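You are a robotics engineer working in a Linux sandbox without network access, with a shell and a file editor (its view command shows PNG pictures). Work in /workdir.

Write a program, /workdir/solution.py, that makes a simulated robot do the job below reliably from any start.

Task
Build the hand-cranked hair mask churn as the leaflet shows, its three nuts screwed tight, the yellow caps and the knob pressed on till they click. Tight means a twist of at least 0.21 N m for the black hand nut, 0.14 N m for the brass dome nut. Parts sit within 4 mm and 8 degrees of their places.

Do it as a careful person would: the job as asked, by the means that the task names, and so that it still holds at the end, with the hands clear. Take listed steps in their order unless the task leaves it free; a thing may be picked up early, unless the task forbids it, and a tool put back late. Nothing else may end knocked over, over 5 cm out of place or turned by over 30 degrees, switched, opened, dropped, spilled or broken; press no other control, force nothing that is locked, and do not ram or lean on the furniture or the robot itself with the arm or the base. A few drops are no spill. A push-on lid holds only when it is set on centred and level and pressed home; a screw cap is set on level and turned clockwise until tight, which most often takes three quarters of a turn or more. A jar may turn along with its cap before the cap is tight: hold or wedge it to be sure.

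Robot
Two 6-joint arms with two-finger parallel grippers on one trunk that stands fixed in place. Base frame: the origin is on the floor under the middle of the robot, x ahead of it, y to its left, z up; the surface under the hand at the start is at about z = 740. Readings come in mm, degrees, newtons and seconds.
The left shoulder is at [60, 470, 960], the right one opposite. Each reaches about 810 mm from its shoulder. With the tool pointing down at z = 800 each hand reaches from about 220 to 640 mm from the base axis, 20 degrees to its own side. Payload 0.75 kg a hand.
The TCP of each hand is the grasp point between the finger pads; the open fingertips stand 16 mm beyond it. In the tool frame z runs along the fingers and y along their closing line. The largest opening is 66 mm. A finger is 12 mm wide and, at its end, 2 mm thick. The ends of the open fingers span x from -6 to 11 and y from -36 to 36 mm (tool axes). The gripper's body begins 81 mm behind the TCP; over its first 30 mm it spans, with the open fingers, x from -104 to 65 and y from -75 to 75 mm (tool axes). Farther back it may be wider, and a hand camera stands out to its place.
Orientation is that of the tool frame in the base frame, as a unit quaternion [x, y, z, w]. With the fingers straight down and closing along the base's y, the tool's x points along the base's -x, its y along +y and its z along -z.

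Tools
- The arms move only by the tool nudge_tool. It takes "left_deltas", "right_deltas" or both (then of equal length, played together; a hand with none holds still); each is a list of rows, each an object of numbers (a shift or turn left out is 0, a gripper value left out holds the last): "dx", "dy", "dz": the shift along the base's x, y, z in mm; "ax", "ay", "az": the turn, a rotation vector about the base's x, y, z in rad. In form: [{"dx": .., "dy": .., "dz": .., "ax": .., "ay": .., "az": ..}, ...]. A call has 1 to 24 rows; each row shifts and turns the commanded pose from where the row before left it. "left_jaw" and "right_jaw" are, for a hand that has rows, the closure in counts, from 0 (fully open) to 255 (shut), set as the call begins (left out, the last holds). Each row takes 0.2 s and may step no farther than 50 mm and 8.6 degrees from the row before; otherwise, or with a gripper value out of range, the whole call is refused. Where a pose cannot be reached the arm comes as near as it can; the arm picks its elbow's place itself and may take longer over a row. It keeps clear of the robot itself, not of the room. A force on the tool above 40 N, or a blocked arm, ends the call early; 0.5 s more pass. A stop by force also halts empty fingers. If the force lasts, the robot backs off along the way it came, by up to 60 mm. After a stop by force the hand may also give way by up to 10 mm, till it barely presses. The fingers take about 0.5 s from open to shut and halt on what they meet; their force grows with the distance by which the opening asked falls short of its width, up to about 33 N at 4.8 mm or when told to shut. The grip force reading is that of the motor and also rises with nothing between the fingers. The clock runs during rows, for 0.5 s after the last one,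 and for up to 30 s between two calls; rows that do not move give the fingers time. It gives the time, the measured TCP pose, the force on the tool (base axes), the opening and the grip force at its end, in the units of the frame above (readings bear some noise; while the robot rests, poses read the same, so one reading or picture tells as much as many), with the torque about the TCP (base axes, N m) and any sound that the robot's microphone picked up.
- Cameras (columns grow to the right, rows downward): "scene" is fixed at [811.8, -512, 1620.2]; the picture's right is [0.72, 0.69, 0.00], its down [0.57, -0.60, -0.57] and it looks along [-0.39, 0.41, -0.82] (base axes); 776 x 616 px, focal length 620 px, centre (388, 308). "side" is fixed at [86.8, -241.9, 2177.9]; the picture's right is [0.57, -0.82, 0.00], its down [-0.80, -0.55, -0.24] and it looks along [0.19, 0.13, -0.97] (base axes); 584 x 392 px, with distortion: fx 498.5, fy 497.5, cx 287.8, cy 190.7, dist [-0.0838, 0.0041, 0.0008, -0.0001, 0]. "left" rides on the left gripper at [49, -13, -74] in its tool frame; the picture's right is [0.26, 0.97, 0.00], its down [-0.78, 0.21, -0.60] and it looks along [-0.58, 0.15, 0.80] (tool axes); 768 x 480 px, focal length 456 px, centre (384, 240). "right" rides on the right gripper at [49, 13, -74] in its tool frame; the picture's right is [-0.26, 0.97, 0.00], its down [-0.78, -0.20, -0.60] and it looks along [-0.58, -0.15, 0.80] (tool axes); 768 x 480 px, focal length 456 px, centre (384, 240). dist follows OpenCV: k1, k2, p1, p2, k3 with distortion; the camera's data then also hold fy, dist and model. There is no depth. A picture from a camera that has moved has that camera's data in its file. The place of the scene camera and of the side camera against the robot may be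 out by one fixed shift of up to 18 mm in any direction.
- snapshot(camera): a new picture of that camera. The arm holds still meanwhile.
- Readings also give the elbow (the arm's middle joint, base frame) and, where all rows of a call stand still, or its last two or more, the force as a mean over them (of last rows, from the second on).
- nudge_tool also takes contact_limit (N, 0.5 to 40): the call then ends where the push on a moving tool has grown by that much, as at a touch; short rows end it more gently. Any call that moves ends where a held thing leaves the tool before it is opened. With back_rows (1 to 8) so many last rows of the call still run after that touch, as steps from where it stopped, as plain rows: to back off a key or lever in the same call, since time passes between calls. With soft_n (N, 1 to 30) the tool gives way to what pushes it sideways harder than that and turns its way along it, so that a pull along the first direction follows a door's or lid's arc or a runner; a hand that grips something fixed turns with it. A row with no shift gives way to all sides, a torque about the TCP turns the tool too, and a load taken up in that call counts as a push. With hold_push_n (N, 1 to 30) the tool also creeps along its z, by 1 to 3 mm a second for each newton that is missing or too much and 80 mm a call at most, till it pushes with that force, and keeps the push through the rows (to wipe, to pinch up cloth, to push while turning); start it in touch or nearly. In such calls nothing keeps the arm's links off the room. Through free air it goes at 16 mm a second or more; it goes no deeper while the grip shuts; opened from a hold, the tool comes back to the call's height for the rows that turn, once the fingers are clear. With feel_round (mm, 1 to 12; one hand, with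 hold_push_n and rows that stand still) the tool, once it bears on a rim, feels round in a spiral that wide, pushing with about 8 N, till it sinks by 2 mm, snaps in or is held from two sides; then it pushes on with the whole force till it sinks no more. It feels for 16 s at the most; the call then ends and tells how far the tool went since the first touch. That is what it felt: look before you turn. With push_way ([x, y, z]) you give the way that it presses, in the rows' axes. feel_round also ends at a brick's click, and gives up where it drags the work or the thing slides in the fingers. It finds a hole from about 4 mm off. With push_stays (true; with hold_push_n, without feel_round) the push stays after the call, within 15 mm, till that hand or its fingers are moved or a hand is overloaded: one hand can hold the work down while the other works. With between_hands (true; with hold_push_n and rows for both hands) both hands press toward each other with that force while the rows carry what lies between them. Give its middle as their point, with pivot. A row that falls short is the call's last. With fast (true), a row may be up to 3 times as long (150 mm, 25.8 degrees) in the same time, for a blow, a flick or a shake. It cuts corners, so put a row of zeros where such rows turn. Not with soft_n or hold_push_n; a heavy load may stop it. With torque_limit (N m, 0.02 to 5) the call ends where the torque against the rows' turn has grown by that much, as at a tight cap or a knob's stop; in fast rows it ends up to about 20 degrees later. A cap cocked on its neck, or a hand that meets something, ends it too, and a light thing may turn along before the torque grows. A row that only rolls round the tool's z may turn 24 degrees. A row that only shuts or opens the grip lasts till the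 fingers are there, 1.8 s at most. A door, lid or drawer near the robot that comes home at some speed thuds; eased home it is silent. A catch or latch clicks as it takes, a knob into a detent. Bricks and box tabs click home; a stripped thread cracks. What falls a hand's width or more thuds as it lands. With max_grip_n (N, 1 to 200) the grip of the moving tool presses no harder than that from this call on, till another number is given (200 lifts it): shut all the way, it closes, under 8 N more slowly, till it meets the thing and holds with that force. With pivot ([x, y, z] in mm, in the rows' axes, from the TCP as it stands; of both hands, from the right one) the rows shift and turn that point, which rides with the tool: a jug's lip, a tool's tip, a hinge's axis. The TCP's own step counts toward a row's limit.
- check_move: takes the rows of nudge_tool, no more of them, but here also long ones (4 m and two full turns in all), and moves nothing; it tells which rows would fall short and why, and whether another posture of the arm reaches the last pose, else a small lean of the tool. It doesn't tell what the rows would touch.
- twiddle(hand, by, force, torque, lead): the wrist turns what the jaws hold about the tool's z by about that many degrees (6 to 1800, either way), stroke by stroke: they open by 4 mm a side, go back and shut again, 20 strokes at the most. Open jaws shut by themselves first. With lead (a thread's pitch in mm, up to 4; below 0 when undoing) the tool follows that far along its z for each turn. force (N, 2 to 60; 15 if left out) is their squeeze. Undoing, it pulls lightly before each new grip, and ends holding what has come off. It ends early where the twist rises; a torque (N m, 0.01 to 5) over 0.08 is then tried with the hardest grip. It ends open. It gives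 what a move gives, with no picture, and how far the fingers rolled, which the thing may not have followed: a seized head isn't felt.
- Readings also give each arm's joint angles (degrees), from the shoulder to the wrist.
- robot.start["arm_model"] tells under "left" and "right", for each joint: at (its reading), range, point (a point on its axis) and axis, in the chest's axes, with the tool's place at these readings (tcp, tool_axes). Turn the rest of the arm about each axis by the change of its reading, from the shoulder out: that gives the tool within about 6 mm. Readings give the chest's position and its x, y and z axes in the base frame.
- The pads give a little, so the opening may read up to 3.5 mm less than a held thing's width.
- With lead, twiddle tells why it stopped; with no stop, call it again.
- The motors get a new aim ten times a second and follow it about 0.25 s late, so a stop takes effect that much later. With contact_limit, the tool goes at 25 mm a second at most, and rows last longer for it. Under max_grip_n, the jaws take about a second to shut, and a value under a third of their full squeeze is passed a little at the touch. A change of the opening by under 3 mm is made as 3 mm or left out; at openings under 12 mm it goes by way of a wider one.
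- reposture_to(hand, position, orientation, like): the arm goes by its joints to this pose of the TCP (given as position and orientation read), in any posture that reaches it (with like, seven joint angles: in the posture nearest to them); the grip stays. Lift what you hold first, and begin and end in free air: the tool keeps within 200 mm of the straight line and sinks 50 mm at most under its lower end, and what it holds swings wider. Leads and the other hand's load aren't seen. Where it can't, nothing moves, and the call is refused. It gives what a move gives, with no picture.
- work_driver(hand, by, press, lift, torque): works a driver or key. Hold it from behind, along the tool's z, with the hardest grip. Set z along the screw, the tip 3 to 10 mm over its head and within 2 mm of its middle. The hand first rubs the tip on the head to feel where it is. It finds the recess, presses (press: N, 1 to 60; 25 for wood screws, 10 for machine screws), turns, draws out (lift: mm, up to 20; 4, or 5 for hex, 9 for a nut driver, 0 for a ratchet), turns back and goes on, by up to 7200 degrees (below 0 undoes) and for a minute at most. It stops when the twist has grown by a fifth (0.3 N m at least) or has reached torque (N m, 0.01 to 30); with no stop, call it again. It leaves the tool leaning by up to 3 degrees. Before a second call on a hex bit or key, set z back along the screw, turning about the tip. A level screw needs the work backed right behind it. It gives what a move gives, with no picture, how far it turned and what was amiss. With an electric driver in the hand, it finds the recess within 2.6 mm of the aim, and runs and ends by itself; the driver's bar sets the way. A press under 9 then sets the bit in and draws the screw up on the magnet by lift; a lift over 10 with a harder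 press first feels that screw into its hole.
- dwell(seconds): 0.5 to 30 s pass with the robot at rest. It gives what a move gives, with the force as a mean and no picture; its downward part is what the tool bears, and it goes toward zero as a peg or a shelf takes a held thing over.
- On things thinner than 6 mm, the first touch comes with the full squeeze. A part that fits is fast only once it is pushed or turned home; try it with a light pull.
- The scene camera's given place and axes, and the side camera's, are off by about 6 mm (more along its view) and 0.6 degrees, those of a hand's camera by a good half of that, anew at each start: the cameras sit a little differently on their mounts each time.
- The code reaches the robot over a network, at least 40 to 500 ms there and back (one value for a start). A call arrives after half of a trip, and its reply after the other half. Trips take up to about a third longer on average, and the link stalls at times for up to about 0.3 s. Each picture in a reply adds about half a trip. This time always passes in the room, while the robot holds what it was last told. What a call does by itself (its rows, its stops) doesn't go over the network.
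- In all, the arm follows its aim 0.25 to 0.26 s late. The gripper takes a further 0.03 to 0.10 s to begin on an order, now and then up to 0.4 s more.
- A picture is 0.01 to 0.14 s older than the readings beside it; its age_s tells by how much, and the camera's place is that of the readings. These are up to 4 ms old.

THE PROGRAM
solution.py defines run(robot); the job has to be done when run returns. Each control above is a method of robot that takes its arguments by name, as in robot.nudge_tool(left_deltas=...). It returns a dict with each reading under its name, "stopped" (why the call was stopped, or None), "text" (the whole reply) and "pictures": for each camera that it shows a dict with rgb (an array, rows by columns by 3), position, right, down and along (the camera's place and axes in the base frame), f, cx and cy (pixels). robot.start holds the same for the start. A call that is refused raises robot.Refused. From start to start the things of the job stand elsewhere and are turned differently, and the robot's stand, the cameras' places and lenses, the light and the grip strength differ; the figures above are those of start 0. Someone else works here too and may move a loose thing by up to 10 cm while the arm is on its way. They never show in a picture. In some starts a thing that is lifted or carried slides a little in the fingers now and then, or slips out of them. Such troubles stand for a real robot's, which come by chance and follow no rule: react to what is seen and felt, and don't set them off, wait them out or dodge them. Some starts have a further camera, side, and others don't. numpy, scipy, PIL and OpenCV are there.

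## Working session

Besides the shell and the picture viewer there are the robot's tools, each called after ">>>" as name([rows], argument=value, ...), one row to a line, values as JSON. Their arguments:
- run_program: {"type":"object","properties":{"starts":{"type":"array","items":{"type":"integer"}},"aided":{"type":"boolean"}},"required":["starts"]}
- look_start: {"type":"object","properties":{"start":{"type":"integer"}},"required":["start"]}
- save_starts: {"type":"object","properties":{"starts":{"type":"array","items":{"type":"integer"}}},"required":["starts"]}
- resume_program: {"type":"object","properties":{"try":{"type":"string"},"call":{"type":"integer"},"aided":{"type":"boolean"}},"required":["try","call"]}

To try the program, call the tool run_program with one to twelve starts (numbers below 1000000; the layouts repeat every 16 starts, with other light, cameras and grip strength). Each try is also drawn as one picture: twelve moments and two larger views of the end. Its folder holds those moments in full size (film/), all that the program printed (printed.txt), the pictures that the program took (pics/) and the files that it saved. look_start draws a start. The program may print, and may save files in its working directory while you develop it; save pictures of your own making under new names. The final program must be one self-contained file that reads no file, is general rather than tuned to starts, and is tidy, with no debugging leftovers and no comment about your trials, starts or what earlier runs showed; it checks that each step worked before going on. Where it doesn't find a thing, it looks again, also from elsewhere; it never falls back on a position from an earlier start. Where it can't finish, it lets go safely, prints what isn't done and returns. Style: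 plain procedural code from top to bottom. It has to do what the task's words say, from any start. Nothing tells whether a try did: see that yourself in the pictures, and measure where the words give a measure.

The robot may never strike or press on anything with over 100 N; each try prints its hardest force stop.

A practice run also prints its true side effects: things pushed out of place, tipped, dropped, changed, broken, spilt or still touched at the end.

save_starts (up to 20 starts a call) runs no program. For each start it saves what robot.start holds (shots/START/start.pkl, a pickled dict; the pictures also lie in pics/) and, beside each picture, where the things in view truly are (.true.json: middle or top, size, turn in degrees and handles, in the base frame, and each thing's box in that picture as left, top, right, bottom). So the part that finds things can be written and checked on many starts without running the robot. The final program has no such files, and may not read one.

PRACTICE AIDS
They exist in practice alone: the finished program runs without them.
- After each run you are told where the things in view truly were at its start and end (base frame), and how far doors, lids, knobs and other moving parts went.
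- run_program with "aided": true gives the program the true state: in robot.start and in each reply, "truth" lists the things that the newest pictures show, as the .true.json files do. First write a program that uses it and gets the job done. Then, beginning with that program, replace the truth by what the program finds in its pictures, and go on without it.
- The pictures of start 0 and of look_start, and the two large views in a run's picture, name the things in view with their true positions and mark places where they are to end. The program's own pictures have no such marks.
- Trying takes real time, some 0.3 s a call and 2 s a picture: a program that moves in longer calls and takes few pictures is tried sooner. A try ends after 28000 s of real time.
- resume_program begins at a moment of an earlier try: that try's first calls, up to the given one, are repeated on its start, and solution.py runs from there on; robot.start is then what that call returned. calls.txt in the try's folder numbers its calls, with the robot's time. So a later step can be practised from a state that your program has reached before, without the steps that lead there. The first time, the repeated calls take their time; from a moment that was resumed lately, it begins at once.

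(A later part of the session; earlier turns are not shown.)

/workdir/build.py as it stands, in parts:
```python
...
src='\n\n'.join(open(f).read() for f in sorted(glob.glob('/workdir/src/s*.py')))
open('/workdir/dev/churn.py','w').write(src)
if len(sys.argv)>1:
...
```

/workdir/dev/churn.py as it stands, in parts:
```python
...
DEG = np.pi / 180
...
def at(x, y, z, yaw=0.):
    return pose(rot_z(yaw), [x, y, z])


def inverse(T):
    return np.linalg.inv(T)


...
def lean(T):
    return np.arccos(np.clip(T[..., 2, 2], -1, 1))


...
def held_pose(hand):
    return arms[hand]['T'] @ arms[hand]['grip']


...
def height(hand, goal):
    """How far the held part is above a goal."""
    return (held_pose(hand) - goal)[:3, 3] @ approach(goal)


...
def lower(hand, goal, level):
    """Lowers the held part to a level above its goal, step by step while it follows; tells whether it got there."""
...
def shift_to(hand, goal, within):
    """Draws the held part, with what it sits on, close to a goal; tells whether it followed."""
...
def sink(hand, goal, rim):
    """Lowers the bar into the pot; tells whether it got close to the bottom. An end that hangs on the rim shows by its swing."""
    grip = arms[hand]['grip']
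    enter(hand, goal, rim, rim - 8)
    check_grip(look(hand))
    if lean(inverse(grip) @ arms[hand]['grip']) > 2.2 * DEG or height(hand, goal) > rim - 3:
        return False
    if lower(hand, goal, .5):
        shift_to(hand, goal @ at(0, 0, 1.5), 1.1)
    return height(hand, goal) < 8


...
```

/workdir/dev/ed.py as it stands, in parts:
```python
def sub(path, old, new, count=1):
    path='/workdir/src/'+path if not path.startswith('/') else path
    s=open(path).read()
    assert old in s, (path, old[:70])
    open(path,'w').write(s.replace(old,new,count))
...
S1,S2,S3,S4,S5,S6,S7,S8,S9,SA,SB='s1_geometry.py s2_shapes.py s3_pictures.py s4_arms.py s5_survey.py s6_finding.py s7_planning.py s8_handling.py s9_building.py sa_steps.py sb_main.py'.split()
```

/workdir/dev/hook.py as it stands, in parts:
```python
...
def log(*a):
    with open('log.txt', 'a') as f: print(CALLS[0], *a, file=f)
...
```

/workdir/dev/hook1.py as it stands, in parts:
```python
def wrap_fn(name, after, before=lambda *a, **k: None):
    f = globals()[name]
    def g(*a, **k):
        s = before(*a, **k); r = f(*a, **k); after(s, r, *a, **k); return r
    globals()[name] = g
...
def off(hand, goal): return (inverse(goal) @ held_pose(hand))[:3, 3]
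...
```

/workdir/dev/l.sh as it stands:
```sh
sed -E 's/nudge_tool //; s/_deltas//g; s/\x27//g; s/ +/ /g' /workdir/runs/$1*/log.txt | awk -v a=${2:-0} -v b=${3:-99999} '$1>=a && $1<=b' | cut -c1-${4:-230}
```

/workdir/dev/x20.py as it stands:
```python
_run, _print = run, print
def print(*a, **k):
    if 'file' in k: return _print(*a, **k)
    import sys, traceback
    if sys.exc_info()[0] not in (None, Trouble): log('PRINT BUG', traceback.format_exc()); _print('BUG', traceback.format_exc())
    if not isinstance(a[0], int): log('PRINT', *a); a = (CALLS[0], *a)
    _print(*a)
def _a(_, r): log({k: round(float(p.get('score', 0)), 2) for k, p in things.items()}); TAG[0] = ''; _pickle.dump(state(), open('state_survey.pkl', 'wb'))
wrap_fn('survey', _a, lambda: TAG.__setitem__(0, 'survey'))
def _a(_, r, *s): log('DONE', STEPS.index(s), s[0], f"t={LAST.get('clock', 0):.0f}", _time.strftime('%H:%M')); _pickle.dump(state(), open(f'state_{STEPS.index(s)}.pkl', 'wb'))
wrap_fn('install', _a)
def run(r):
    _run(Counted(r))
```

>>> run_program(starts=[48,63], aided=true)

```text
start 48: the program ran to its end; ended at 511 s after 211 calls; force stops 0; side effects: none; picture: runs/046_start48/film.png
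truly, at the start (base frame, mm): churn base middle [493.0, -90.0, 808.0], turned -90.0 degrees; enamel pot middle [550.0, 132.0, 783.0], turned -90.0 degrees; pivot bar middle [575.0, 382.0, 760.0], turned -171.0 degrees; wire paddle middle [428.0, 110.0, 800.0], turned -90.0 degrees; black sleeve middle [408.0, 260.0, 789.0], turned -90.0 degrees; brass bush middle [301.0, 92.0, 755.0], turned -146.0 degrees; small gear middle [595.0, -396.0, 754.0], turned 134.0 degrees; wire paddle middle [417.0, 388.0, 753.0], turned -169.0 degrees; black sleeve middle [343.0, 260.0, 789.0], turned -90.0 degrees; brass bush middle [288.0, 185.0, 751.0], turned -28.0 degrees; small gear middle [486.0, -400.0, 754.0], turned -90.0 degrees; green bridge middle [353.0, -90.0, 791.0], turned -90.0 degrees; steel collar middle [291.0, -276.0, 749.0], turned 91.0 degrees; big gear middle [590.0, -311.0, 770.0], turned 84.0 degrees; crank arm middle [446.0, -306.0, 761.0], turned 177.0 degrees; yellow shaft cap middle [447.0, -510.0, 747.0], turned -101.0 degrees
truly, at the end (base frame, mm): churn base middle [457.0, -50.0, 808.0], turned -90.0 degrees; enamel pot middle [458.0, -25.0, 801.0], turned -128.0 degrees; pivot bar middle [458.0, -24.0, 790.0], turned 88.0 degrees; wire paddle middle [428.0, 110.0, 800.0], turned -90.0 degrees; black sleeve middle [408.0, 260.0, 789.0], turned -90.0 degrees; brass bush middle [301.0, 92.0, 755.0], turned -146.0 degrees; small gear middle [595.0, -396.0, 754.0], turned 134.0 degrees; wire paddle middle [417.0, 388.0, 753.0], turned -169.0 degrees; black sleeve middle [343.0, 260.0, 789.0], turned -90.0 degrees; brass bush middle [288.0, 185.0, 751.0], turned -28.0 degrees; small gear middle [486.0, -400.0, 754.0], turned -90.0 degrees;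 green bridge middle [353.0, -90.0, 791.0], turned -90.0 degrees; steel collar middle [291.0, -276.0, 749.0], turned 91.0 degrees; big gear middle [590.0, -311.0, 770.0], turned 84.0 degrees; crank arm middle [446.0, -306.0, 761.0], turned 176.0 degrees; yellow shaft cap middle [447.0, -510.0, 747.0], turned -101.0 degrees
83 AIM 0 0
102 Trouble: the bar is not where it was.
115 found bar 0.8 [512.2 390.4 760.5] tilt 0 was [580.  381.4 759.8]
124 AIM -3.5 0
137 SINK False [-5.7  0.  60.5] 8.7
138 AIM 3 0
153 SINK False [ 3.7  1.9 63.3] 4.2
154 AIM 0 0
177 SINK False [ 0.8  3.5 57.1] 3.8
178 AIM 0 0
204 SINK True [0.2 0.9 4.1] 0.3
209 bar done

start 63: the program ran to its end; ended at 440 s after 178 calls; force stops 0; side effects: none; picture: runs/046_start63/film.png
truly, at the start (base frame, mm): churn base middle [493.0, 10.0, 808.0], turned -90.0 degrees; enamel pot middle [486.0, 231.0, 783.0], turned 125.0 degrees; pivot bar middle [308.0, 427.0, 766.0], turned 140.0 degrees; wire paddle middle [312.0, 261.0, 800.0], turned -61.0 degrees; black sleeve middle [408.0, 360.0, 789.0], turned -90.0 degrees; brass bush middle [279.0, 194.0, 753.0], turned -97.0 degrees; small gear middle [325.0, -257.0, 754.0], turned 4.0 degrees; wire paddle middle [608.0, 439.0, 792.0], turned 168.0 degrees; black sleeve middle [343.0, 360.0, 789.0], turned -90.0 degrees; brass bush middle [497.0, 401.0, 755.0], turned 93.0 degrees; small gear middle [553.0, -353.0, 754.0], turned -25.0 degrees; green bridge middle [348.0, 24.0, 791.0], turned -99.0 degrees; steel collar middle [489.0, -208.0, 752.0], turned -103.0 degrees; big gear middle [593.0, -199.0, 770.0], turned 105.0 degrees; crank arm middle [403.0, -195.0, 761.0], turned -90.0 degrees; yellow shaft cap middle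 [587.0, -417.0, 747.0], turned -49.0 degrees
truly, at the end (base frame, mm): churn base middle [462.0, -27.0, 808.0], turned -90.0 degrees; enamel pot middle [463.0, -2.0, 801.0], turned 49.0 degrees; pivot bar middle [462.0, -3.0, 790.0], turned 89.0 degrees; wire paddle middle [312.0, 261.0, 800.0], turned -61.0 degrees; black sleeve middle [408.0, 360.0, 789.0], turned -90.0 degrees; brass bush middle [279.0, 194.0, 753.0], turned -97.0 degrees; small gear middle [325.0, -257.0, 754.0], turned 4.0 degrees; wire paddle middle [608.0, 439.0, 792.0], turned 168.0 degrees; black sleeve middle [343.0, 360.0, 789.0], turned -90.0 degrees; brass bush middle [497.0, 401.0, 755.0], turned 92.0 degrees; small gear middle [553.0, -353.0, 754.0], turned -25.0 degrees; green bridge middle [348.0, 24.0, 791.0], turned -99.0 degrees; steel collar middle [489.0, -208.0, 752.0], turned -103.0 degrees; big gear middle [593.0, -199.0, 770.0], turned 105.0 degrees; crank arm middle [403.0, -195.0, 761.0], turned -90.0 degrees; yellow shaft cap middle [587.0, -417.0, 747.0], turned -49.0 degrees
82 AIM 0 0
135 AIM 3.5 0
149 SINK False [ 3.8  1.2 60.5] 7.8
150 AIM -3.5 0
171 SINK True [-0.6  0.6  1.6] 0.1
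176 bar done
```

```bash
cd /workdir; sh dev/l.sh 046_start48 128 211 190 | grep -v "{left: 12}"; sh dev/l.sh 046_start63 144 178 190 | grep -v "{left: 12}"
```

```text
128 grip True (np.float64(0.79), 221) [ 0.1 0.1 -0.5] [-0.3 0. -0.4]
128 churn True (np.float64(0.52), 305) [0.9 0. 0.1] [ 0. 0.1 -0.1] z -0.2
129 {left: 10} t=314 l p=[458. -44. 899.6] F=[-7. 9.2 -1.3] w=4.6 g=32.7 
132 hover 74 [ 0. 0.8 75.7]
133 grip True (np.float64(0.77), 222) [ 0. -0. -0.1] [-0.1 -0.1 -0.1]
133 churn False (np.float64(0.36), 271) [0. 0. 0.] [0. 0. 0.] z -0.2
133 aimed bar left [-0. 0.8 75.8] mine [ 28.7 -0.7 117.5] yaw -180.0 tilt 0.5 true [ 28. -3. 118.] yaw 179.0 tilt 0 z [ 98. 138.] | host | cam [35.5 48.5 87.6]
134 {left: 4} t=328 l p=[461. -41.7 877.1] F=[-2. 1.7 2.4] w=4.6 g=32.4 
135 {left: 4} t=330 l p=[461.1 -43.3 870.7] F=[-1.5 3.2 3. ] w=4.6 g=32.7 
136 {left: 3} t=331 l p=[460.8 -44.3 867.7] F=[-1.3 0.9 2.9] w=4.6 g=32.8 
136 lower 58 True [-1.5 0.9 57.1] [-1.3 0.9 2.9]
136 lower 58 True [-1.5 0.9 57.1] [-1.3 0.9 2.9]
137 grip True (np.float64(0.76), 238) [ 2.2 1.3 -4.8] [0.6 9.2 2.9]
137 SINK False [-5.7 0. 60.5] 8.7
138 {left: 3} t=336 l p=[462.3 -44. 889.3] F=[ 1.1 -0.8 -4.3] w=4.6 g=32.5 
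138 AIM 3 0
139 {left: 2} t=337 l p=[462. -43.7 915.2] F=[ 0.7 -1.9 -3.4] w=4.6 g=32.8 
140 {left: 17} t=341 l p=[366.6 -16.7 910.8] F=[ 4.2 -6.5 -1.7] w=4.6 g=33.4 
141 {left: 4} t=342 l p=[366.7 -16.3 883.9] F=[ 0.3 -0.1 2. ] w=4.6 g=33.1 
142 grip True (np.float64(0.78), 239) [ 0. -0.3 0.1] [ 0.8 0.3 -0.2]
142 churn True (np.float64(0.63), 395) [-1.3 1. 0.5] [ 0.1 -0.1 0.2] z 0.3
143 {left: 2} t=347 l p=[367.1 -15.1 909.5] F=[ 0.3 -1.1 -2.7] w=4.6 g=33.5 
144 {left: 10} t=350 l p=[456.4 -46.8 900.9] F=[-5.5 7.6 -0.5] w=4.6 g=32.9 
145 {left: 11} t=353 l p=[457.4 -48.2 882.5] F=[0.1 0. 2.5] w=4.6 g=32.9 
147 hover 74 [-0.8 -0.2 73.8]
148 grip True (np.float64(0.76), 240) [-0.1 0.1 0.3] [ 0.3 -0. 0.2]
148 churn True (np.float64(0.66), 230) [-0.5 0.2 -0.6] [ 0. 0. -0.] z -0.2
148 aimed bar left [-0.5 0.5 74.2] mine [ 22.6 -0.4 115.9] yaw 179.5 tilt 0.1 true [ 23. -1. 116.] yaw 179.0 tilt 1 z [ 96. 137.] | host | cam [39.9 55.7 75.4]
149 {left: 4} t=364 l p=[457.3 -46.3 876.6] F=[ 1.2 -0.1 2.1] w=4.6 g=32.9 
150 {left: 4} t=365 l p=[458.4 -47.7 875.9] F=[ 0.2 -0.6 6. ] w=4.6 g=33.5 
150 lower 58 False [ 4.4 2.1 66. ] [ 0.2 -0.6 6. ]
151 {left: 24} t=371 l p=[457.8 -44.1 874.8] F=[-2.2 2.5 3.5] w=4.6 g=32.6 
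151 rub [ 0.5 0.5 64.9] [-2.2 2.5 3.5]
152 {left: 3} t=372 l p=[458.4 -45.4 874.6] F=[-0.6 0.6 5.2] w=4.6 g=33.4 
152 lower 58 False [ 2. 1.1 64.3] [-0.6 0.6 5.2]
153 grip True (np.float64(0.76), 232) [-1. -0.2 1.9] [ 0.3 -3.7 -0.3]
153 SINK False [ 3.7 1.9 63.3] 4.2
154 {left: 3} t=376 l p=[458.2 -45.1 894.7] F=[ 1.1 -0.9 -3.5] w=4.6 g=33.0 
154 AIM 0 0
155 {left: 2} t=378 l p=[459.3 -45.8 920.8] F=[ 1.9 -0.8 -3.8] w=4.6 g=33.6 
156 {left: 11} t=381 l p=[364.3 -16.6 887.4] F=[ 3.7 -7.1 -1.8] w=4.6 g=33.3 
157 grip True (np.float64(0.82), 237) [-0.1 0.3 -0.1] [-0.2 -0.1 0.7]
157 churn True (np.float64(0.81), 415) [-0.7 0.2 -0.5] [-0.2 0.1 0.2] z -0.7
158 {left: 13} t=387 l p=[458.4 -44.9 923.3] F=[-6.8 8.2 -2.1] w=4.6 g=32.6 
159 {left: 4} t=389 l p=[456.4 -44.5 900. ] F=[ 0.6 -0.9 2.5] w=4.6 g=33.1 
160 {left: 11} t=392 l p=[458.7 -45.6 882.5] F=[ 0.2 -0.6 1.7] w=4.6 g=32.8 
163 hover 74 [ 0. 0.7 73.3]
164 grip True (np.float64(0.81), 240) [-0.2 0.2 0.2] [ 0.2 -0.1 0.4]
164 churn True (np.float64(0.76), 253) [-0.1 0.1 0.5] [-0. -0. -0.1] z -0.2
170 hover 74 [-0.7 0.2 69.7]
171 grip True (np.float64(0.81), 239) [-0.1 0.1 0.1] [ 0.2 -0. 0.4]
171 churn True (np.float64(0.76), 249) [-0.2 0.3 -0.1] [-0. 0. 0.] z -0.4
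171 aimed bar left [-0.4 0.5 69.8] mine [ 24. -0.6 111.5] yaw 179.3 tilt 0.6 true [ 25. -1. 112.] yaw 179.0 tilt 1 z [ 91. 133.] | host | cam [35.1 54.5 81.5]
172 {left: 4} t=428 l p=[459.3 -47. 876.5] F=[0. 1. 5.3] w=4.6 g=33.3 
173 {left: 4} t=430 l p=[460.5 -46.5 875.3] F=[0.1 1.2 5.5] w=4.6 g=33.0 
173 lower 58 False [ 3.7 3.7 65.2] [0.1 1.2 5.5]
174 {left: 24} t=435 l p=[456.4 -42. 870.4] F=[ 0. -1.8 1.1] w=4.6 g=33.1 
174 rub [-1.5 -0.6 60.6] [ 0. -1.8 1.1]
175 {left: 2} t=436 l p=[457. -42.2 869.6] F=[ 0.7 -0.5 2.9] w=4.6 g=32.9 
176 {left: 3} t=437 l p=[457.4 -42.3 867.4] F=[-0.1 -1. 1.1] w=4.6 g=33.4 
176 lower 58 True [-0.8 0.3 57.8] [-0.1 -1. 1.1]
177 grip True (np.float64(0.78), 253) [-2.3 1.7 2.2] [ 3.2 -3.9 5.9]
177 SINK False [ 0.8 3.5 57.1] 3.8
178 {left: 3} t=442 l p=[457.4 -43.6 895.2] F=[ 1.7 -1.8 -3.2] w=4.6 g=33.0 
178 AIM 0 0
179 {left: 2} t=443 l p=[457. -43.3 921. ] F=[ 1.6 -0.4 -4.2] w=4.6 g=33.4 
180 {left: 8} t=445 l p=[396.9 -38.3 897.8] F=[ 5.6 -8.8 -2.4] w=4.6 g=32.9 
181 grip True (np.float64(0.79), 254) [-0. 0.1 -0. ] [-0.2 0. -0. ]
181 churn True (np.float64(0.79), 262) [-0.5 -0.5 0.7] [ 0. -0. 0.1] z 0.3
182 {left: 8} t=451 l p=[458.9 -41.2 899.9] F=[-6.1 7.7 -1.2] w=4.6 g=32.4 
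183 {left: 11} t=454 l p=[456.5 -43.9 881.4] F=[-3.3 5.7 0.3] w=4.6 g=33.4 
184 hover 74 [-0.1 0.8 73.6]
185 grip True (np.float64(0.79), 254) [-0.1 -0. 0. ] [ 0.2 -0.1 0.2]
185 churn True (np.float64(0.82), 262) [ 0. 0.4 -0. ] [-0. 0. 0.1] z 0.3
188 hover 74 [-0.6 0.1 73.1]
189 grip True (np.float64(0.78), 254) [-0. 0.1 0. ] [ 0.1 -0. 0.1]
189 churn True (np.float64(0.83), 262) [0. 0.1 0.4] [-0. 0. 0.] z 0.7
189 aimed bar left [-0.5 0.2 72.7] mine [ 26.7 -0.3 114.4] yaw 179.8 tilt 0.2 true [ 28. 0. 115.] yaw -180.0 tilt 1 z [ 95. 135.] | host | cam [25.3 58.5 86.1]
190 {left: 4} t=474 l p=[458. -42.8 876.4] F=[ 0.7 -1.7 3.2] w=4.6 g=32.6 
191 {left: 4} t=476 l p=[457.7 -43.5 871.6] F=[-2. 1. 0.8] w=4.6 g=32.7 
192 {left: 3} t=477 l p=[456.9 -43.6 866.9] F=[ 2.3 -3.3 1.5] w=4.6 g=33.0 
192 lower 58 True [-0.1 -1. 55.8] [ 2.3 -3.3 1.5]
192 lower 58 True [-0.1 -1. 55.8] [ 2.3 -3.3 1.5]
193 grip True (np.float64(0.79), 257) [-0. 0.3 -0. ] [0.1 0.4 0.5]
194 {left: 4} t=482 l p=[456.5 -43.4 859.2] F=[ 0.1 -0.5 1.4] w=4.6 g=32.9 
195 {left: 4} t=483 l p=[456.5 -43.7 850.9] F=[ 0.4 -0.8 0.5] w=4.6 g=32.8 
196 {left: 4} t=484 l p=[456.3 -43.6 842.8] F=[-1. 0.7 2.2] w=4.6 g=32.9 
197 {left: 4} t=486 l p=[456.4 -43.6 836.6] F=[ 0.9 -2.1 1.6] w=4.6 g=32.7 
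198 {left: 4} t=488 l p=[457.7 -45.4 831.5] F=[-3. 2.6 0.7] w=4.6 g=33.2 
199 {left: 4} t=489 l p=[456.3 -44.1 823.5] F=[-1.6 1.1 1.4] w=4.6 g=32.8 
200 {left: 4} t=491 l p=[456.8 -44.6 814.8] F=[-5.5 6.8 1. ] w=4.6 g=32.9 
201 {left: 3} t=492 l p=[456.5 -44.6 811.1] F=[ 0.7 -0.4 0.7] w=4.6 g=33.3 
201 lower 0.5 True [ 0.9 -0.7 0. ] [ 0.7 -0.4 0.7]
202 {left: 2} t=493 l p=[455.8 -43.7 811.2] F=[ 1.9 -3.3 -3.8] w=4.6 g=33.7 
203 {left: 2} t=494 l p=[459.5 -45.7 818.3] F=[ 1.2 -1.8 -3.3] w=4.6 g=32.9 
204 {left: 2} t=495 l p=[458. -44. 815.4] F=[ 6.4 -9.3 -2.7] w=4.6 g=32.9 
204 shifted [0.2 0.9 2.6]
204 SINK True [0.2 0.9 4.1] 0.3
205 {left: 1} t=496 l p=[457.7 -43.7 816.2] F=[ 0.2 -0.2 -4.1] w=4.6 g=33.4 
206 {left: 1, left_jaw: 185} t=497 l p=[457.9 -43.9 817.2] F=[ 3.7 -5.2 -2.4] w=18.6 g=0.0 
207 {left: 4} t=499 l p=[459.2 -44.1 896. ] F=[-0.2 -0.4 -2.9] w=18.6 g=0.1 
208 {left: 7, left_jaw: 0} t=501 l p=[416.3 -26.9 867.5] F=[-5.5 9. -1.1] w=65.9 g=0.1 
209 churn True (np.float64(0.76), 858) [ 1.1 -0.9 -0.8] [ 0.1 0. -0.3] z -0.1
209 part bar True 0.72 [0.6 0.5 0.2] [-0.2 -0.2 -1. ] at [25.5 -0.6 21.9] tool [ 5.4 -42.9 97. ]
209 part bar True 0.7 [0.7 0.6 0. ] [-0. -0. 0.1] at [25.6 -0.7 21.7] tool [ 5.1 -43.4 97.1]
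209 verify bar 0.7 mine [25.6 -0.7 41.7] yaw 179.0 tilt 0.0 true [26. -1. 42.] yaw 178.0 tilt 0 z [22. 62.]
209 bar done
210 {left: 24} t=508 l p=[ 345.6 345. 1046.8] F=[ 3.7 -1.8 1.1] w=65.9 g=0.1 
211 {left: 6} t=510 l p=[ 283.6 400.8 1040.1] F=[ 3.4 -1.6 1.2] w=65.9 g=0.1 
144 grip True (np.float64(0.76), 228) [-0.1 0.1 0.2] [-0. -0.1 0. ]
144 churn True (np.float64(0.62), 283) [-0.3 0.4 -0. ] [-0. 0. -0.2] z 0.3
144 aimed bar left [-0.6 0. 72.7] mine [ 27.9 0.1 114.4] yaw 0.3 tilt 0.1 true [ 28. -1. 115.] yaw -180.0 tilt 1 z [ 95. 136.] | host | cam [31.7 45.6 92.6]
145 {left: 4} t=365 l p=[461.9 -24.6 876.9] F=[ 1. -0.9 1.6] w=4.5 g=33.3 
146 {left: 4} t=366 l p=[461.6 -25.5 873.5] F=[-3.9 3.6 2.5] w=4.5 g=33.0 
147 {left: 3} t=368 l p=[460.9 -25.9 871.6] F=[-2.3 1.4 4. ] w=4.5 g=32.9 
148 {left: 4} t=369 l p=[460.9 -26.4 869. ] F=[-1.3 0.7 4.9] w=4.5 g=32.9 
148 lower 58 True [ 0.5 0.4 57.7] [-1.3 0.7 4.9]
148 lower 58 True [ 0.5 0.4 57.7] [-1.3 0.7 4.9]
149 grip True (np.float64(0.77), 246) [ 2.1 1. -3.8] [-0.1 8. 1.9]
149 SINK False [ 3.8 1.2 60.5] 7.8
150 {left: 3} t=374 l p=[462.1 -27.5 890.8] F=[ 3.9 -3.9 -2.2] w=4.5 g=33.4 
150 AIM -3.5 0
151 {left: 2} t=376 l p=[461.8 -27.3 917.1] F=[ 0.8 -0.4 -2.8] w=4.5 g=32.9 
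152 {left: 16} t=380 l p=[370. -3.1 896.8] F=[ 4.9 -7.2 -1.5] w=4.5 g=33.0 
153 grip True (np.float64(0.72), 247) [ 0.3 -0.2 -0.4] [0.7 1. 0. ]
153 churn True (np.float64(0.83), 405) [ 0.3 0.1 -0.2] [ 0. -0. 0.2] z 0.0
154 {left: 10} t=387 l p=[460.8 -27.6 902.5] F=[-6.9 7.3 -1.5] w=4.5 g=32.8 
155 {left: 11} t=390 l p=[460.2 -28.4 884. ] F=[-3.1 4.6 -0.2] w=4.5 g=32.9 
156 hover 74 [ 0.2 0.5 75.1]
157 grip True (np.float64(0.76), 246) [-0.2 0. 0.3] [ 0.4 -0.2 0.2]
157 churn True (np.float64(0.74), 256) [-0.3 0.4 -0.4] [ 0. 0. -0.] z -0.4
157 aimed bar left [-0.4 -0. 75.4] mine [ 21.2 -0. 117.1] yaw -0.6 tilt 0.3 true [ 21. 0. 118.] yaw -180.0 tilt 1 z [ 97. 138.] | host | cam [38.8 52.3 81.2]
158 {left: 4} t=398 l p=[461.6 -27.5 878.5] F=[ 1.1 -0.9 1.4] w=4.5 g=32.9 
159 {left: 4} t=400 l p=[463.3 -28.8 877.5] F=[ 1. -0.9 6.4] w=4.5 g=33.3 
159 lower 58 False [-5.7 -2.8 65.1] [ 1. -0.9 6.4]
160 {left: 24} t=405 l p=[461. -23.1 870. ] F=[ 2.3 -3.9 1.8] w=4.5 g=32.2 
160 rub [ 1.1 0.2 58.6] [ 2.3 -3.9 1.8]
160 lower 58 True [ 1.1 0.2 58.6] [ 2.3 -3.9 1.8]
161 grip True (np.float64(0.7), 258) [-0.7 1. 0.3] [ 0.9 -0.9 2.7]
162 {left: 4} t=411 l p=[462.2 -23.6 860.6] F=[-1. 1.2 1.6] w=4.5 g=33.2 
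163 {left: 4} t=412 l p=[462.6 -23.3 851.2] F=[ 0.7 -1.2 1.8] w=4.5 g=32.9 
164 {left: 4} t=414 l p=[462. -22.6 842.5] F=[ 2.1 -1.9 2.3] w=4.5 g=33.2 
165 {left: 4} t=416 l p=[461.9 -22.9 834.5] F=[ 1.2 -1. 2.1] w=4.5 g=32.6 
166 {left: 4} t=417 l p=[462. -22.9 826. ] F=[ 1.4 -1.7 2.7] w=4.5 g=33.2 
167 {left: 4} t=419 l p=[461.9 -22.7 817.5] F=[ 0.8 -1.5 1.7] w=4.5 g=32.8 
168 {left: 3} t=420 l p=[461.5 -21.6 812.1] F=[-0.5 3. 2.8] w=4.5 g=33.3 
168 lower 0.5 True [ 1.8 -0.3 0.4] [-0.5 3. 2.8]
169 {left: 2} t=422 l p=[463.5 -23.1 814.4] F=[-6.4 8.3 0.2] w=4.5 g=33.2 
170 {left: 2} t=423 l p=[462.7 -22.9 812.7] F=[ 6.2 -6.2 -3.2] w=4.5 g=32.3 
171 {left: 2} t=424 l p=[461.2 -24. 813. ] F=[ 4.4 -5.7 -2.5] w=4.5 g=33.2 
171 shifted [-0.6 0.6 0.1]
171 SINK True [-0.6 0.6 1.6] 0.1
172 {left: 1} t=425 l p=[461.2 -24. 813.3] F=[ 3.9 -2.7 -4.4] w=4.5 g=32.8 
173 {left: 1, left_jaw: 185} t=426 l p=[461. -23.9 813.8] F=[ 3.4 -2.9 -3.1] w=18.6 g=0.1 
174 {left: 4} t=428 l p=[459.9 -24.6 888.9] F=[ 1. -0.5 -3.6] w=18.6 g=0.0 
175 {left: 6, left_jaw: 0} t=430 l p=[421.8 -6.5 869.8] F=[-6.6 8.3 -0.5] w=65.9 g=0.0 
176 churn True (np.float64(0.59), 840) [-0.7 0.1 0.6] [ 0.1 0.2 -0.3] z 0.2
176 part bar True 0.77 [-0.4 -0.6 -0.6] [-0.2 -0.2 -1. ] at [24.4 0.4 21.1] tool [ 0.6 37.7 99.1]
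176 part bar True 0.73 [-0.7 -0.4 -0. ] [ 0. -0.1 0.2] at [24.6 0.7 21.7] tool [ 0.9 37.8 98.4]
176 verify bar 0.73 mine [24.6 0.7 41.7] yaw -0.6 tilt 0.1 true [24. 0. 42.] yaw 179.0 tilt 0 z [22. 62.]
176 bar done
177 {left: 24} t=438 l p=[ 331.1 362.1 1043.6] F=[ 4.7 -1.9 2.4] w=65.9 g=0.1 
178 {left: 4} t=440 l p=[ 295.2 394. 1042.9] F=[ 4.5 -1.1 1.2] w=65.9 g=0.0 
```

```bash
cd /workdir/dev; export OMP_NUM_THREADS=1; cat > /tmp/e.py <<'E'
import sys; sys.path.insert(0,'/workdir/dev')
from ed import *
sub(SA,"""    if lower(hand, goal, .5):
        shift_to(hand, goal @ at(0, 0, 1.5), 1.1)
    return height(hand, goal) < 8
""","""    if not lower(hand, goal, .5):
        return height(hand, goal) < 8
    shift_to(hand, goal @ at(0, 0, 1.5), 1.1)
    return True
""")
E
python3 /tmp/e.py; python3 ../build.py; python3 t_dry.py 0 > /tmp/b1.txt & python3 t_dry.py 3 > /tmp/b2.txt; wait; cat /tmp/b1.txt /tmp/b2.txt
cat >> hook2.py <<'E'
def _a(_, r, hand, goal, rim): log('sink', r, off(hand, goal), round(lean(inverse(goal) @ held_pose(hand)) / DEG, 1))
wrap_fn('sink', _a)
E
cd ..; sh dev/b.sh dev/x20.py; cp -r src dev/src_047; cp dev/churn.py /tmp/dry/; cd /tmp/dry; nohup nice -n 19 python3 t_dry.py 1 2 4 6 7 8 9 10 11 12 13 14 15 > /tmp/d0.txt 2>&1 &
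head -5 /workdir/runs/044_start63/calls.txt; grep -E "heard|torque" /workdir/runs/044_start63/log.txt | cut -c1-260 | grep -E "heard|torque_limit': 0.(3|22)"
```

```text
0 0 [] 90 {'rows': 4020, 'calls': 570, 'strokes': 6} [466,-51,90] pot:L25 bar:L25 pad:L35 pad:L-40 <<claw -4 line_up<close_in<pick<pick_>> sle:L10 sle:R10 sle:L15 bri:R15 [471,-23,100] nut:R-5 nut:L-0 nut:R-25 nut:R-0 col:R-30 bus:L30 bus:L-30 gea:R15 gea:R-35 cap:R25 cap:R30 big:R15 cra:R15 [467,-83,90] dom:R-35 dom:R-0 kno:R50
3 3 [] 80 {'rows': 4743, 'calls': 622, 'strokes': 6} [516,40,-90] pot:L25 bar:L25 pad:L25 pad:L35 sle:L10 sle:L5 sle:R20 [536,-72,-80] bri:L-0 bri:R30 [532,-76,-90] nut:R-0 [524,72,-90] nut:L-0 col:L35 bus:L25 bus:L20 gea:R40 gea:R40 cap:R45 cap:R40 big:R20 big:L15 cra:R10 cra:L15 [508,-228,-90] dom:R-0 kno:R-100 kno:R45
ok <function run at 0x7f76ec7047c0>
1 5.4 s nudge_tool
2 9.2 s nudge_tool
3 11.9 s nudge_tool
4 12.2 s snapshot
5 16.1 s nudge_tool
603   nudge_tool {'left_deltas': 24, 'torque_limit': 0.3} t=1437 l p=[460.8  71.7 877.8] F=[ 3.  -2.2  2.1] w=28.8 g=33.2 stopped in row 5 (left hand): the torque grew by the amount asked; the commanded pose is now the measured one 
692   nudge_tool {'right_deltas': 24, 'torque_limit': 0.3} t=1656 r p=[ 461.  -129.   879.1] F=[-1.9 -1.8 -1.4] w=28.8 g=33.2 stopped in row 7 (right hand): the torque grew by the amount asked; the commanded pose is now the measured one 
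903   nudge_tool {'right_deltas': 10} t=2141 r p=[460.5 -21.1 898.1] F=[ 7.5  8.6 25.7] w=16.6 g=33.2  heard: snap
933   nudge_tool {'right_deltas': 10} t=2209 r p=[457.9  15.7 897.7] F=[ 1.2  2.8 24.4] w=16.5 g=32.8  heard: snap
1110   nudge_tool {'right_deltas': 24, 'torque_limit': 0.22} t=2615 r p=[ 456.8 -105.1  929.5] F=[3.7 3.9 5.4] w=22.7 g=32.8 stopped in row 12 (right hand): the torque grew by the amount asked; the commanded pose is now the measured one 
1145   nudge_tool {'right_deltas': 8} t=2694 r p=[ 416.5 -126.4  936.4] F=[ 6.1  5.1 19.7] w=21.0 g=32.9  heard: snap
```

>>> run_program(starts=[64,51], aided=false)

```text
start 64: the program ran to its end; ended at 2672 s after 1189 calls; force stops 0; side effects: none; picture: runs/047_start64/film.png
truly, at the start (base frame, mm): churn base middle [493.0, -90.0, 808.0], turned -90.0 degrees; enamel pot middle [550.0, 132.0, 783.0], turned -90.0 degrees; pivot bar middle [575.0, 382.0, 760.0], turned -171.0 degrees; wire paddle middle [428.0, 110.0, 800.0], turned -90.0 degrees; black sleeve middle [408.0, 260.0, 789.0], turned -90.0 degrees; brass bush middle [301.0, 92.0, 755.0], turned -146.0 degrees; small gear middle [595.0, -396.0, 754.0], turned 134.0 degrees; wire paddle middle [416.0, 389.0, 753.0], turned -169.0 degrees; black sleeve middle [343.0, 260.0, 789.0], turned -90.0 degrees; brass bush middle [288.0, 185.0, 751.0], turned -28.0 degrees; small gear middle [486.0, -400.0, 754.0], turned -90.0 degrees; green bridge middle [353.0, -90.0, 791.0], turned -90.0 degrees; steel collar middle [291.0, -276.0, 749.0], turned 91.0 degrees; big gear middle [590.0, -310.0, 770.0], turned 84.0 degrees; crank arm middle [446.0, -306.0, 761.0], turned 177.0 degrees; yellow shaft cap middle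 [447.0, -510.0, 747.0], turned -101.0 degrees
truly, at the end (base frame, mm): churn base middle [452.0, -76.0, 808.0], turned -90.0 degrees; enamel pot middle [452.0, -51.0, 801.0], turned -102.0 degrees; pivot bar middle [452.0, -51.0, 790.0], turned 90.0 degrees; wire paddle middle [452.0, -72.0, 834.0], turned 178.0 degrees; black sleeve middle [452.0, -181.0, 807.0], turned -135.0 degrees; brass bush middle [452.0, -71.0, 856.0], turned 154.0 degrees; small gear middle [452.0, -71.0, 870.0], turned 178.0 degrees; wire paddle middle [452.0, -31.0, 834.0], turned -1.0 degrees; black sleeve middle [452.0, 29.0, 807.0], turned -145.0 degrees; brass bush middle [452.0, -32.0, 856.0], turned 79.0 degrees; small gear middle [452.0, -32.0, 870.0], turned 90.0 degrees; green bridge middle [452.0, -76.0, 883.0], turned -90.0 degrees; steel collar middle [452.0, -121.0, 860.0], turned -148.0 degrees; big gear middle [452.0, -120.0, 886.0], turned 92.0 degrees; crank arm middle [432.0, -121.0, 911.0], turned -178.0 degrees; yellow shaft cap middle [452.0, -31.0, 883.0], turned 66.0 degrees
92 Trouble: the churn is not where it was.
165 Trouble: the bar has slipped out of the left hand.
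180 found bar 0.72 [589.5 384.3 760.1] tilt 0 was [577.5 381.8 799.5]
398 Trouble: the bridge has slipped out of the right hand.
419 found bridge 0.68 [ 347.7 -104.7  791.4] tilt 0 was [ 330.  -122.4  888.4]
868 Trouble: the cap is not where it was.
881 found cap 0.72 [ 351.5 -514.1  745.8] tilt 4 was [ 452.4 -511.2  746.5]
1189 The churn is built.

start 51: the program ran to its end; ended at 963 s after 327 calls; force stops 0; side effects: none; picture: runs/047_start51/film.png
truly, at the start (base frame, mm): churn base middle [566.0, 24.0, 808.0], turned 115.0 degrees; enamel pot middle [600.0, 232.0, 783.0], turned -90.0 degrees; pivot bar middle [650.0, 381.0, 768.0], turned 118.0 degrees; wire paddle middle [462.0, 207.0, 800.0], turned 33.0 degrees; black sleeve middle [458.0, 360.0, 789.0], turned -90.0 degrees; brass bush middle [338.0, 192.0, 748.0], turned 150.0 degrees; small gear middle [618.0, -414.0, 746.0], turned 62.0 degrees; wire paddle middle [567.0, 339.0, 800.0], turned -25.0 degrees; black sleeve middle [393.0, 360.0, 789.0], turned -90.0 degrees; brass bush middle [533.0, 403.0, 755.0], turned -167.0 degrees; small gear middle [449.0, -267.0, 754.0], turned -80.0 degrees; green bridge middle [403.0, 10.0, 791.0], turned -90.0 degrees; steel collar middle [380.0, -141.0, 752.0], turned -11.0 degrees; big gear middle [632.0, -226.0, 770.0], turned -132.0 degrees; crank arm middle [444.0, -191.0, 761.0], turned 78.0 degrees; yellow shaft cap middle [520.0, -385.0, 755.0], turned -46.0 degrees
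truly, at the end (base frame, mm): churn base middle [566.0, 24.0, 808.0], turned 115.0 degrees; enamel pot middle [600.0, 232.0, 783.0], turned -90.0 degrees; pivot bar middle [650.0, 381.0, 768.0], turned 118.0 degrees; wire paddle middle [462.0, 207.0, 800.0], turned 33.0 degrees; black sleeve middle [458.0, 360.0, 789.0], turned -90.0 degrees; brass bush middle [338.0, 192.0, 748.0], turned 150.0 degrees; small gear middle [618.0, -414.0, 746.0], turned 62.0 degrees; wire paddle middle [567.0, 339.0, 800.0], turned -25.0 degrees; black sleeve middle [393.0, 360.0, 789.0], turned -90.0 degrees; brass bush middle [533.0, 403.0, 755.0], turned -167.0 degrees; small gear middle [449.0, -267.0, 754.0], turned -80.0 degrees; green bridge middle [403.0, 10.0, 791.0], turned -90.0 degrees; steel collar middle [380.0, -141.0, 752.0], turned -11.0 degrees; big gear middle [632.0, -226.0, 770.0], turned -132.0 degrees; crank arm middle [444.0, -191.0, 761.0], turned 78.0 degrees; yellow shaft cap middle [520.0, -385.0, 755.0], turned -46.0 degrees
56 Trouble: the right hand was stopped on its way.
110 Trouble: the right hand was stopped on its way.
164 Trouble: the right hand was stopped on its way.
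218 Trouble: the right hand was stopped on its way.
272 Trouble: the right hand was stopped on its way.
326 Trouble: the right hand was stopped on its way.
326 Giving up, since the right hand was stopped on its way. Not built on: pot, bar, paddle, paddle, sleeve, sleeve, bridge, nut, nut, collar, bush, bush, gear, gear, cap, cap, big gear, crank, dome nut, knob.
```

```bash
cd /workdir; cat /tmp/d0.txt | cut -c1-420; sed -n 1,200p runs/047_start51/log.txt | awk '$1>=40 && $1<=62' | cut -c1-700
```

```text
1 1 [] 56 {'rows': 3984, 'calls': 566, 'strokes': 6} [458,-26,90] pot:L15 <<claw -57 line_up<close_in<slide_base<slide_>> bar:L20 pad:L25 pad:L20 sle:L5 sle:R10 sle:L10 [458,74,90] bri:L15 nut:R-0 nut:L-0 [453,14,90] nut:R-0 col:R15 bus:L20 bus:L10 gea:R-35 gea:R10 gea:L15 cap:R25 cap:R50 big:R20 cra:R20 [453,-66,90] dom:R-0 kno:R50
2 2 [] 46 {'rows': 3712, 'calls': 540, 'strokes': 12} [460,-22,90] pot:L20 bar:L25 pad:L25 pad:L20 sle:L5 sle:R10 sle:L5 bri:L35 nut:R20 nut:L-0 nut:R-30 nut:R-0 col:R-25 bus:L25 bus:L20 gea:R15 gea:R20 cap:R20 cap:R30 big:R10 cra:R15 [452,-66,90] dom:R-0 kno:R50
4 4 [] 94 {'rows': 3839, 'calls': 547, 'strokes': 18} [464,-39,90] pot:L20 bar:L25 pad:L30 pad:L20 <<claw -4 line_up<close_in<pick<pick_>> sle:L5 sle:R10 sle:L10 bri:R25 nut:R-0 nut:L-0 nut:R-0 col:R10 bus:L30 bus:L-45 gea:R15 gea:R-30 cap:R20 cap:R-110 cap:R50 big:R15 cra:R10 [460,-75,90] dom:R-0 kno:R-110 kno:R50
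6 5 [] 44 {'rows': 4051, 'calls': 562, 'strokes': 24} [462,-24,90] pot:L20 bar:L20 pad:L30 pad:L20 <<claw -7 travel<close_in<pick<pick_>> sle:L5 sle:R10 sle:L10 bri:L35 nut:R5 nut:L-0 nut:R-35 nut:R-0 col:R10 bus:L30 bus:L-30 <<claw -6 line_up<close_in<pick<pick_>> gea:R15 gea:R10 gea:L20 cap:R20 cap:R30 big:R15 [457,72,90] cra:R25 [457,-72,90] dom:R-0 kno:R50
7 6 [] 55 {'rows': 3693, 'calls': 531, 'strokes': 30} [461,-29,90] pot:L20 bar:L20 pad:L30 pad:L50 sle:L5 sle:R10 sle:L10 bri:L35 nut:R-0 nut:L-0 nut:R-0 col:R30 bus:L30 bus:L20 gea:R15 gea:R20 cap:R20 cap:R30 big:R15 cra:R10 [457,-73,90] dom:R35 dom:R-0 kno:R50
8 7 [] 92 {'rows': 4175, 'calls': 592, 'strokes': 36} [508,-40,90] pot:L25 bar:L30 pad:L35 pad:L30 sle:L10 sle:R10 sle:L20 bri:R25 [508,24,100] nut:R-0 nut:L-0 [504,-45,90] nut:R-35 nut:R-0 <<claw -2 go<nudge<close_in<tighten>> col:R25 bus:R35 bus:L30 gea:R15 gea:R-30 cap:R25 cap:R30 big:R15 big:R20 cra:R20 [500,-129,90] dom:R-0 kno:R75 kno:R50
9 8 [] 70 {'rows': 3914, 'calls': 569, 'strokes': 42} [463,-45,90] pot:L25 bar:L25 pad:R30 pad:L25 sle:L5 sle:R10 sle:L10 bri:R15 [467,-21,100] nut:R-5 nut:L-0 nut:R-0 col:R15 bus:L25 bus:L20 gea:R15 gea:R-30 cap:R25 cap:R30 big:R10 big:R15 cra:R15 [460,-73,90] dom:R-0 kno:R85 kno:R50
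10 9 [] 36 {'rows': 3427, 'calls': 500, 'strokes': 48} [424,-39,90] pot:L15 bar:L20 pad:L25 pad:L15 sle:L-0 sle:R10 sle:L5 bri:R25 nut:R-15 nut:L-0 <<claw -5 line_up<close_in<pick<pick_>> nut:R-0 col:R40 bus:L25 bus:L15 gea:R10 gea:R15 cap:R15 cap:R20 big:R10 cra:R10 dom:R-0 kno:R50
11 10 [] 55 {'rows': 3726, 'calls': 536, 'strokes': 54} [463,-39,90] pot:L20 bar:L20 pad:L30 pad:L20 <<claw -3 line_up<close_in<pick<pick_>> sle:L5 sle:R10 sle:L10 bri:L30 nut:R-0 nut:L-0 nut:R-30 nut:R-0 col:R-25 bus:L30 bus:L20 gea:R15 gea:R20 cap:R20 cap:R30 big:R15 cra:R10 [459,-75,90] dom:R-0 kno:R50
12 11 [] 65 {'rows': 3884, 'calls': 563, 'strokes': 60} [482,-38,90] pot:L25 bar:L25 pad:L30 pad:L25 <<claw -2 line_up<close_in<pick<pick_>> sle:L5 sle:R10 sle:L15 bri:R15 [458,-10,90] nut:R-0 nut:L-0 nut:R-25 nut:R-0 <<claw -11 line_up<close_in<pick<pick_>> col:R10 bus:L25 bus:L15 gea:R15 gea:R-30 cap:R25 cap:R30 big:R20 cra:R20 [453,-70,90] dom:R-0 kno:R50
13 13 [] 79 {'rows': 4308, 'calls': 594, 'strokes': 66} [463,42,-90] pot:L15 bar:L20 pad:L20 <<claw -8 travel<close_in<pick<pick_>> pad:L20 <<claw -3 line_up<close_in<pick<pick_>> sle:L5 sle:L-0 sle:R15 [463,70,-90] bri:L5 <<claw -2 line_up<close_in<pick<pick_>> [459,10,-90] nut:R-0 nut:R-10 nut:L-0 col:R35 bus:L-35 bus:R-40 gea:R25 gea:R20 cap:R25 cap:R20 big:R10 big:L20 cra:R35 [460,70,-90] dom:R-0 dom:L-0 kno:R50
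14 14 [] 60 {'rows': 3653, 'calls': 532, 'strokes': 72} [463,-40,90] pot:L20 bar:L25 pad:L30 <<claw -2 line_up<close_in<pick<pick_>> pad:L20 sle:L5 sle:R10 sle:L10 bri:R30 nut:R-0 nut:L-0 nut:R-0 col:R10 bus:L30 bus:L25 gea:R15 gea:R20 cap:R20 cap:R30 big:R15 cra:R10 [463,-80,90] dom:R-0 kno:R-90 kno:R50
15 15 [] 91 {'rows': 3946, 'calls': 578, 'strokes': 78} [458,-26,80] pot:L15 bar:L-10 bar:L20 pad:L25 pad:L20 sle:L-0 sle:R10 sle:L10 bri:R15 [450,-18,90] nut:R-0 nut:L-0 nut:R-0 col:R10 bus:L25 bus:L-100 bus:L50 gea:R15 gea:R20 cap:R20 cap:R30 big:R15 cra:R15 [450,-63,90] dom:R-0 kno:R35
40   nudge_tool {'right_deltas': 9, 'right_jaw': 0} t=93 r p=[ 481.4 -439.3  964.8] F=[6.4 0.4 0.1] w=66.1 g=0.1  
42   nudge_tool {'right_deltas': 15, 'right_jaw': 0} t=97 r p=[ 403.9 -281.3  962.2] F=[4.6 1.4 0.2] w=66.1 g=0.0  
44   nudge_tool {'right_deltas': 24, 'right_jaw': 0} t=103 r p=[ 427.6 -305.7  960.9] F=[-4.8 -2.6 -1.8] w=66.1 g=0.1  
45   nudge_tool {'right_deltas': 13, 'right_jaw': 0} t=107 r p=[ 439.5 -317.2  960.5] F=[-4.5 -2.4 -1.4] w=66.1 g=0.2  
47   nudge_tool {'right_deltas': 21} t=112 r p=[ 288.1 -399.1 1040.4] F=[3.5 1.4 1.7] w=66.1 g=0.1  
48   nudge_tool {'right_deltas': 18, 'right_jaw': 0} t=147 r p=[ 283.3 -556.4  939.6] F=[0.6 0.5 2.7] w=66.1 g=0.0  
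50   nudge_tool {'right_deltas': 11, 'right_jaw': 0} t=150 r p=[ 242.9 -588.6  940.1] F=[ 1.  30.3  8.2] w=64.3 g=0.0  
52   nudge_tool {'right_deltas': 22, 'right_jaw': 0} t=156 r p=[ 296.7 -453.3  941.5] F=[-2.7  0.   0.1] w=66.1 g=0.0  
54   nudge_tool {'right_deltas': 18, 'right_jaw': 0} t=161 r p=[ 362.3 -576.3  939.3] F=[-9.  10.4  0.8] w=66.1 g=0.1  
56   nudge_tool {'right_deltas': 9, 'right_jaw': 0} t=164 r p=[ 327.8 -566.6  943.4] F=[-0.5  0.9  0.3] w=66.1 g=0.1 stopped in row 7 (right hand): the arm was blocked (hand on something outside); the commanded pose is now the measured one 
56 PRINT Trouble: the right hand was stopped on its way.
57   nudge_tool {'right_deltas': 19} t=168 r p=[ 298.2 -395.5 1044.3] F=[ 0.8  0.4 -2.6] w=66.1 g=0.1  
58   nudge_tool {'left_deltas': 10, 'left_jaw': 0} t=171 l p=[239.3 427.3 960.7] F=[ 3.1 -1.6  0. ] w=66.1 g=0.1  
60   nudge_tool {'left_deltas': 14, 'left_jaw': 0} t=176 l p=[233.3 272.8 959.5] F=[-2.2  3.9 -1.1] w=66.1 g=0.1  
62   nudge_tool {'left_deltas': 14, 'left_jaw': 0} t=180 l p=[236.2 104.3 957.6] F=[-1.9  5.  -1.3] w=66.1 g=0.0  
```

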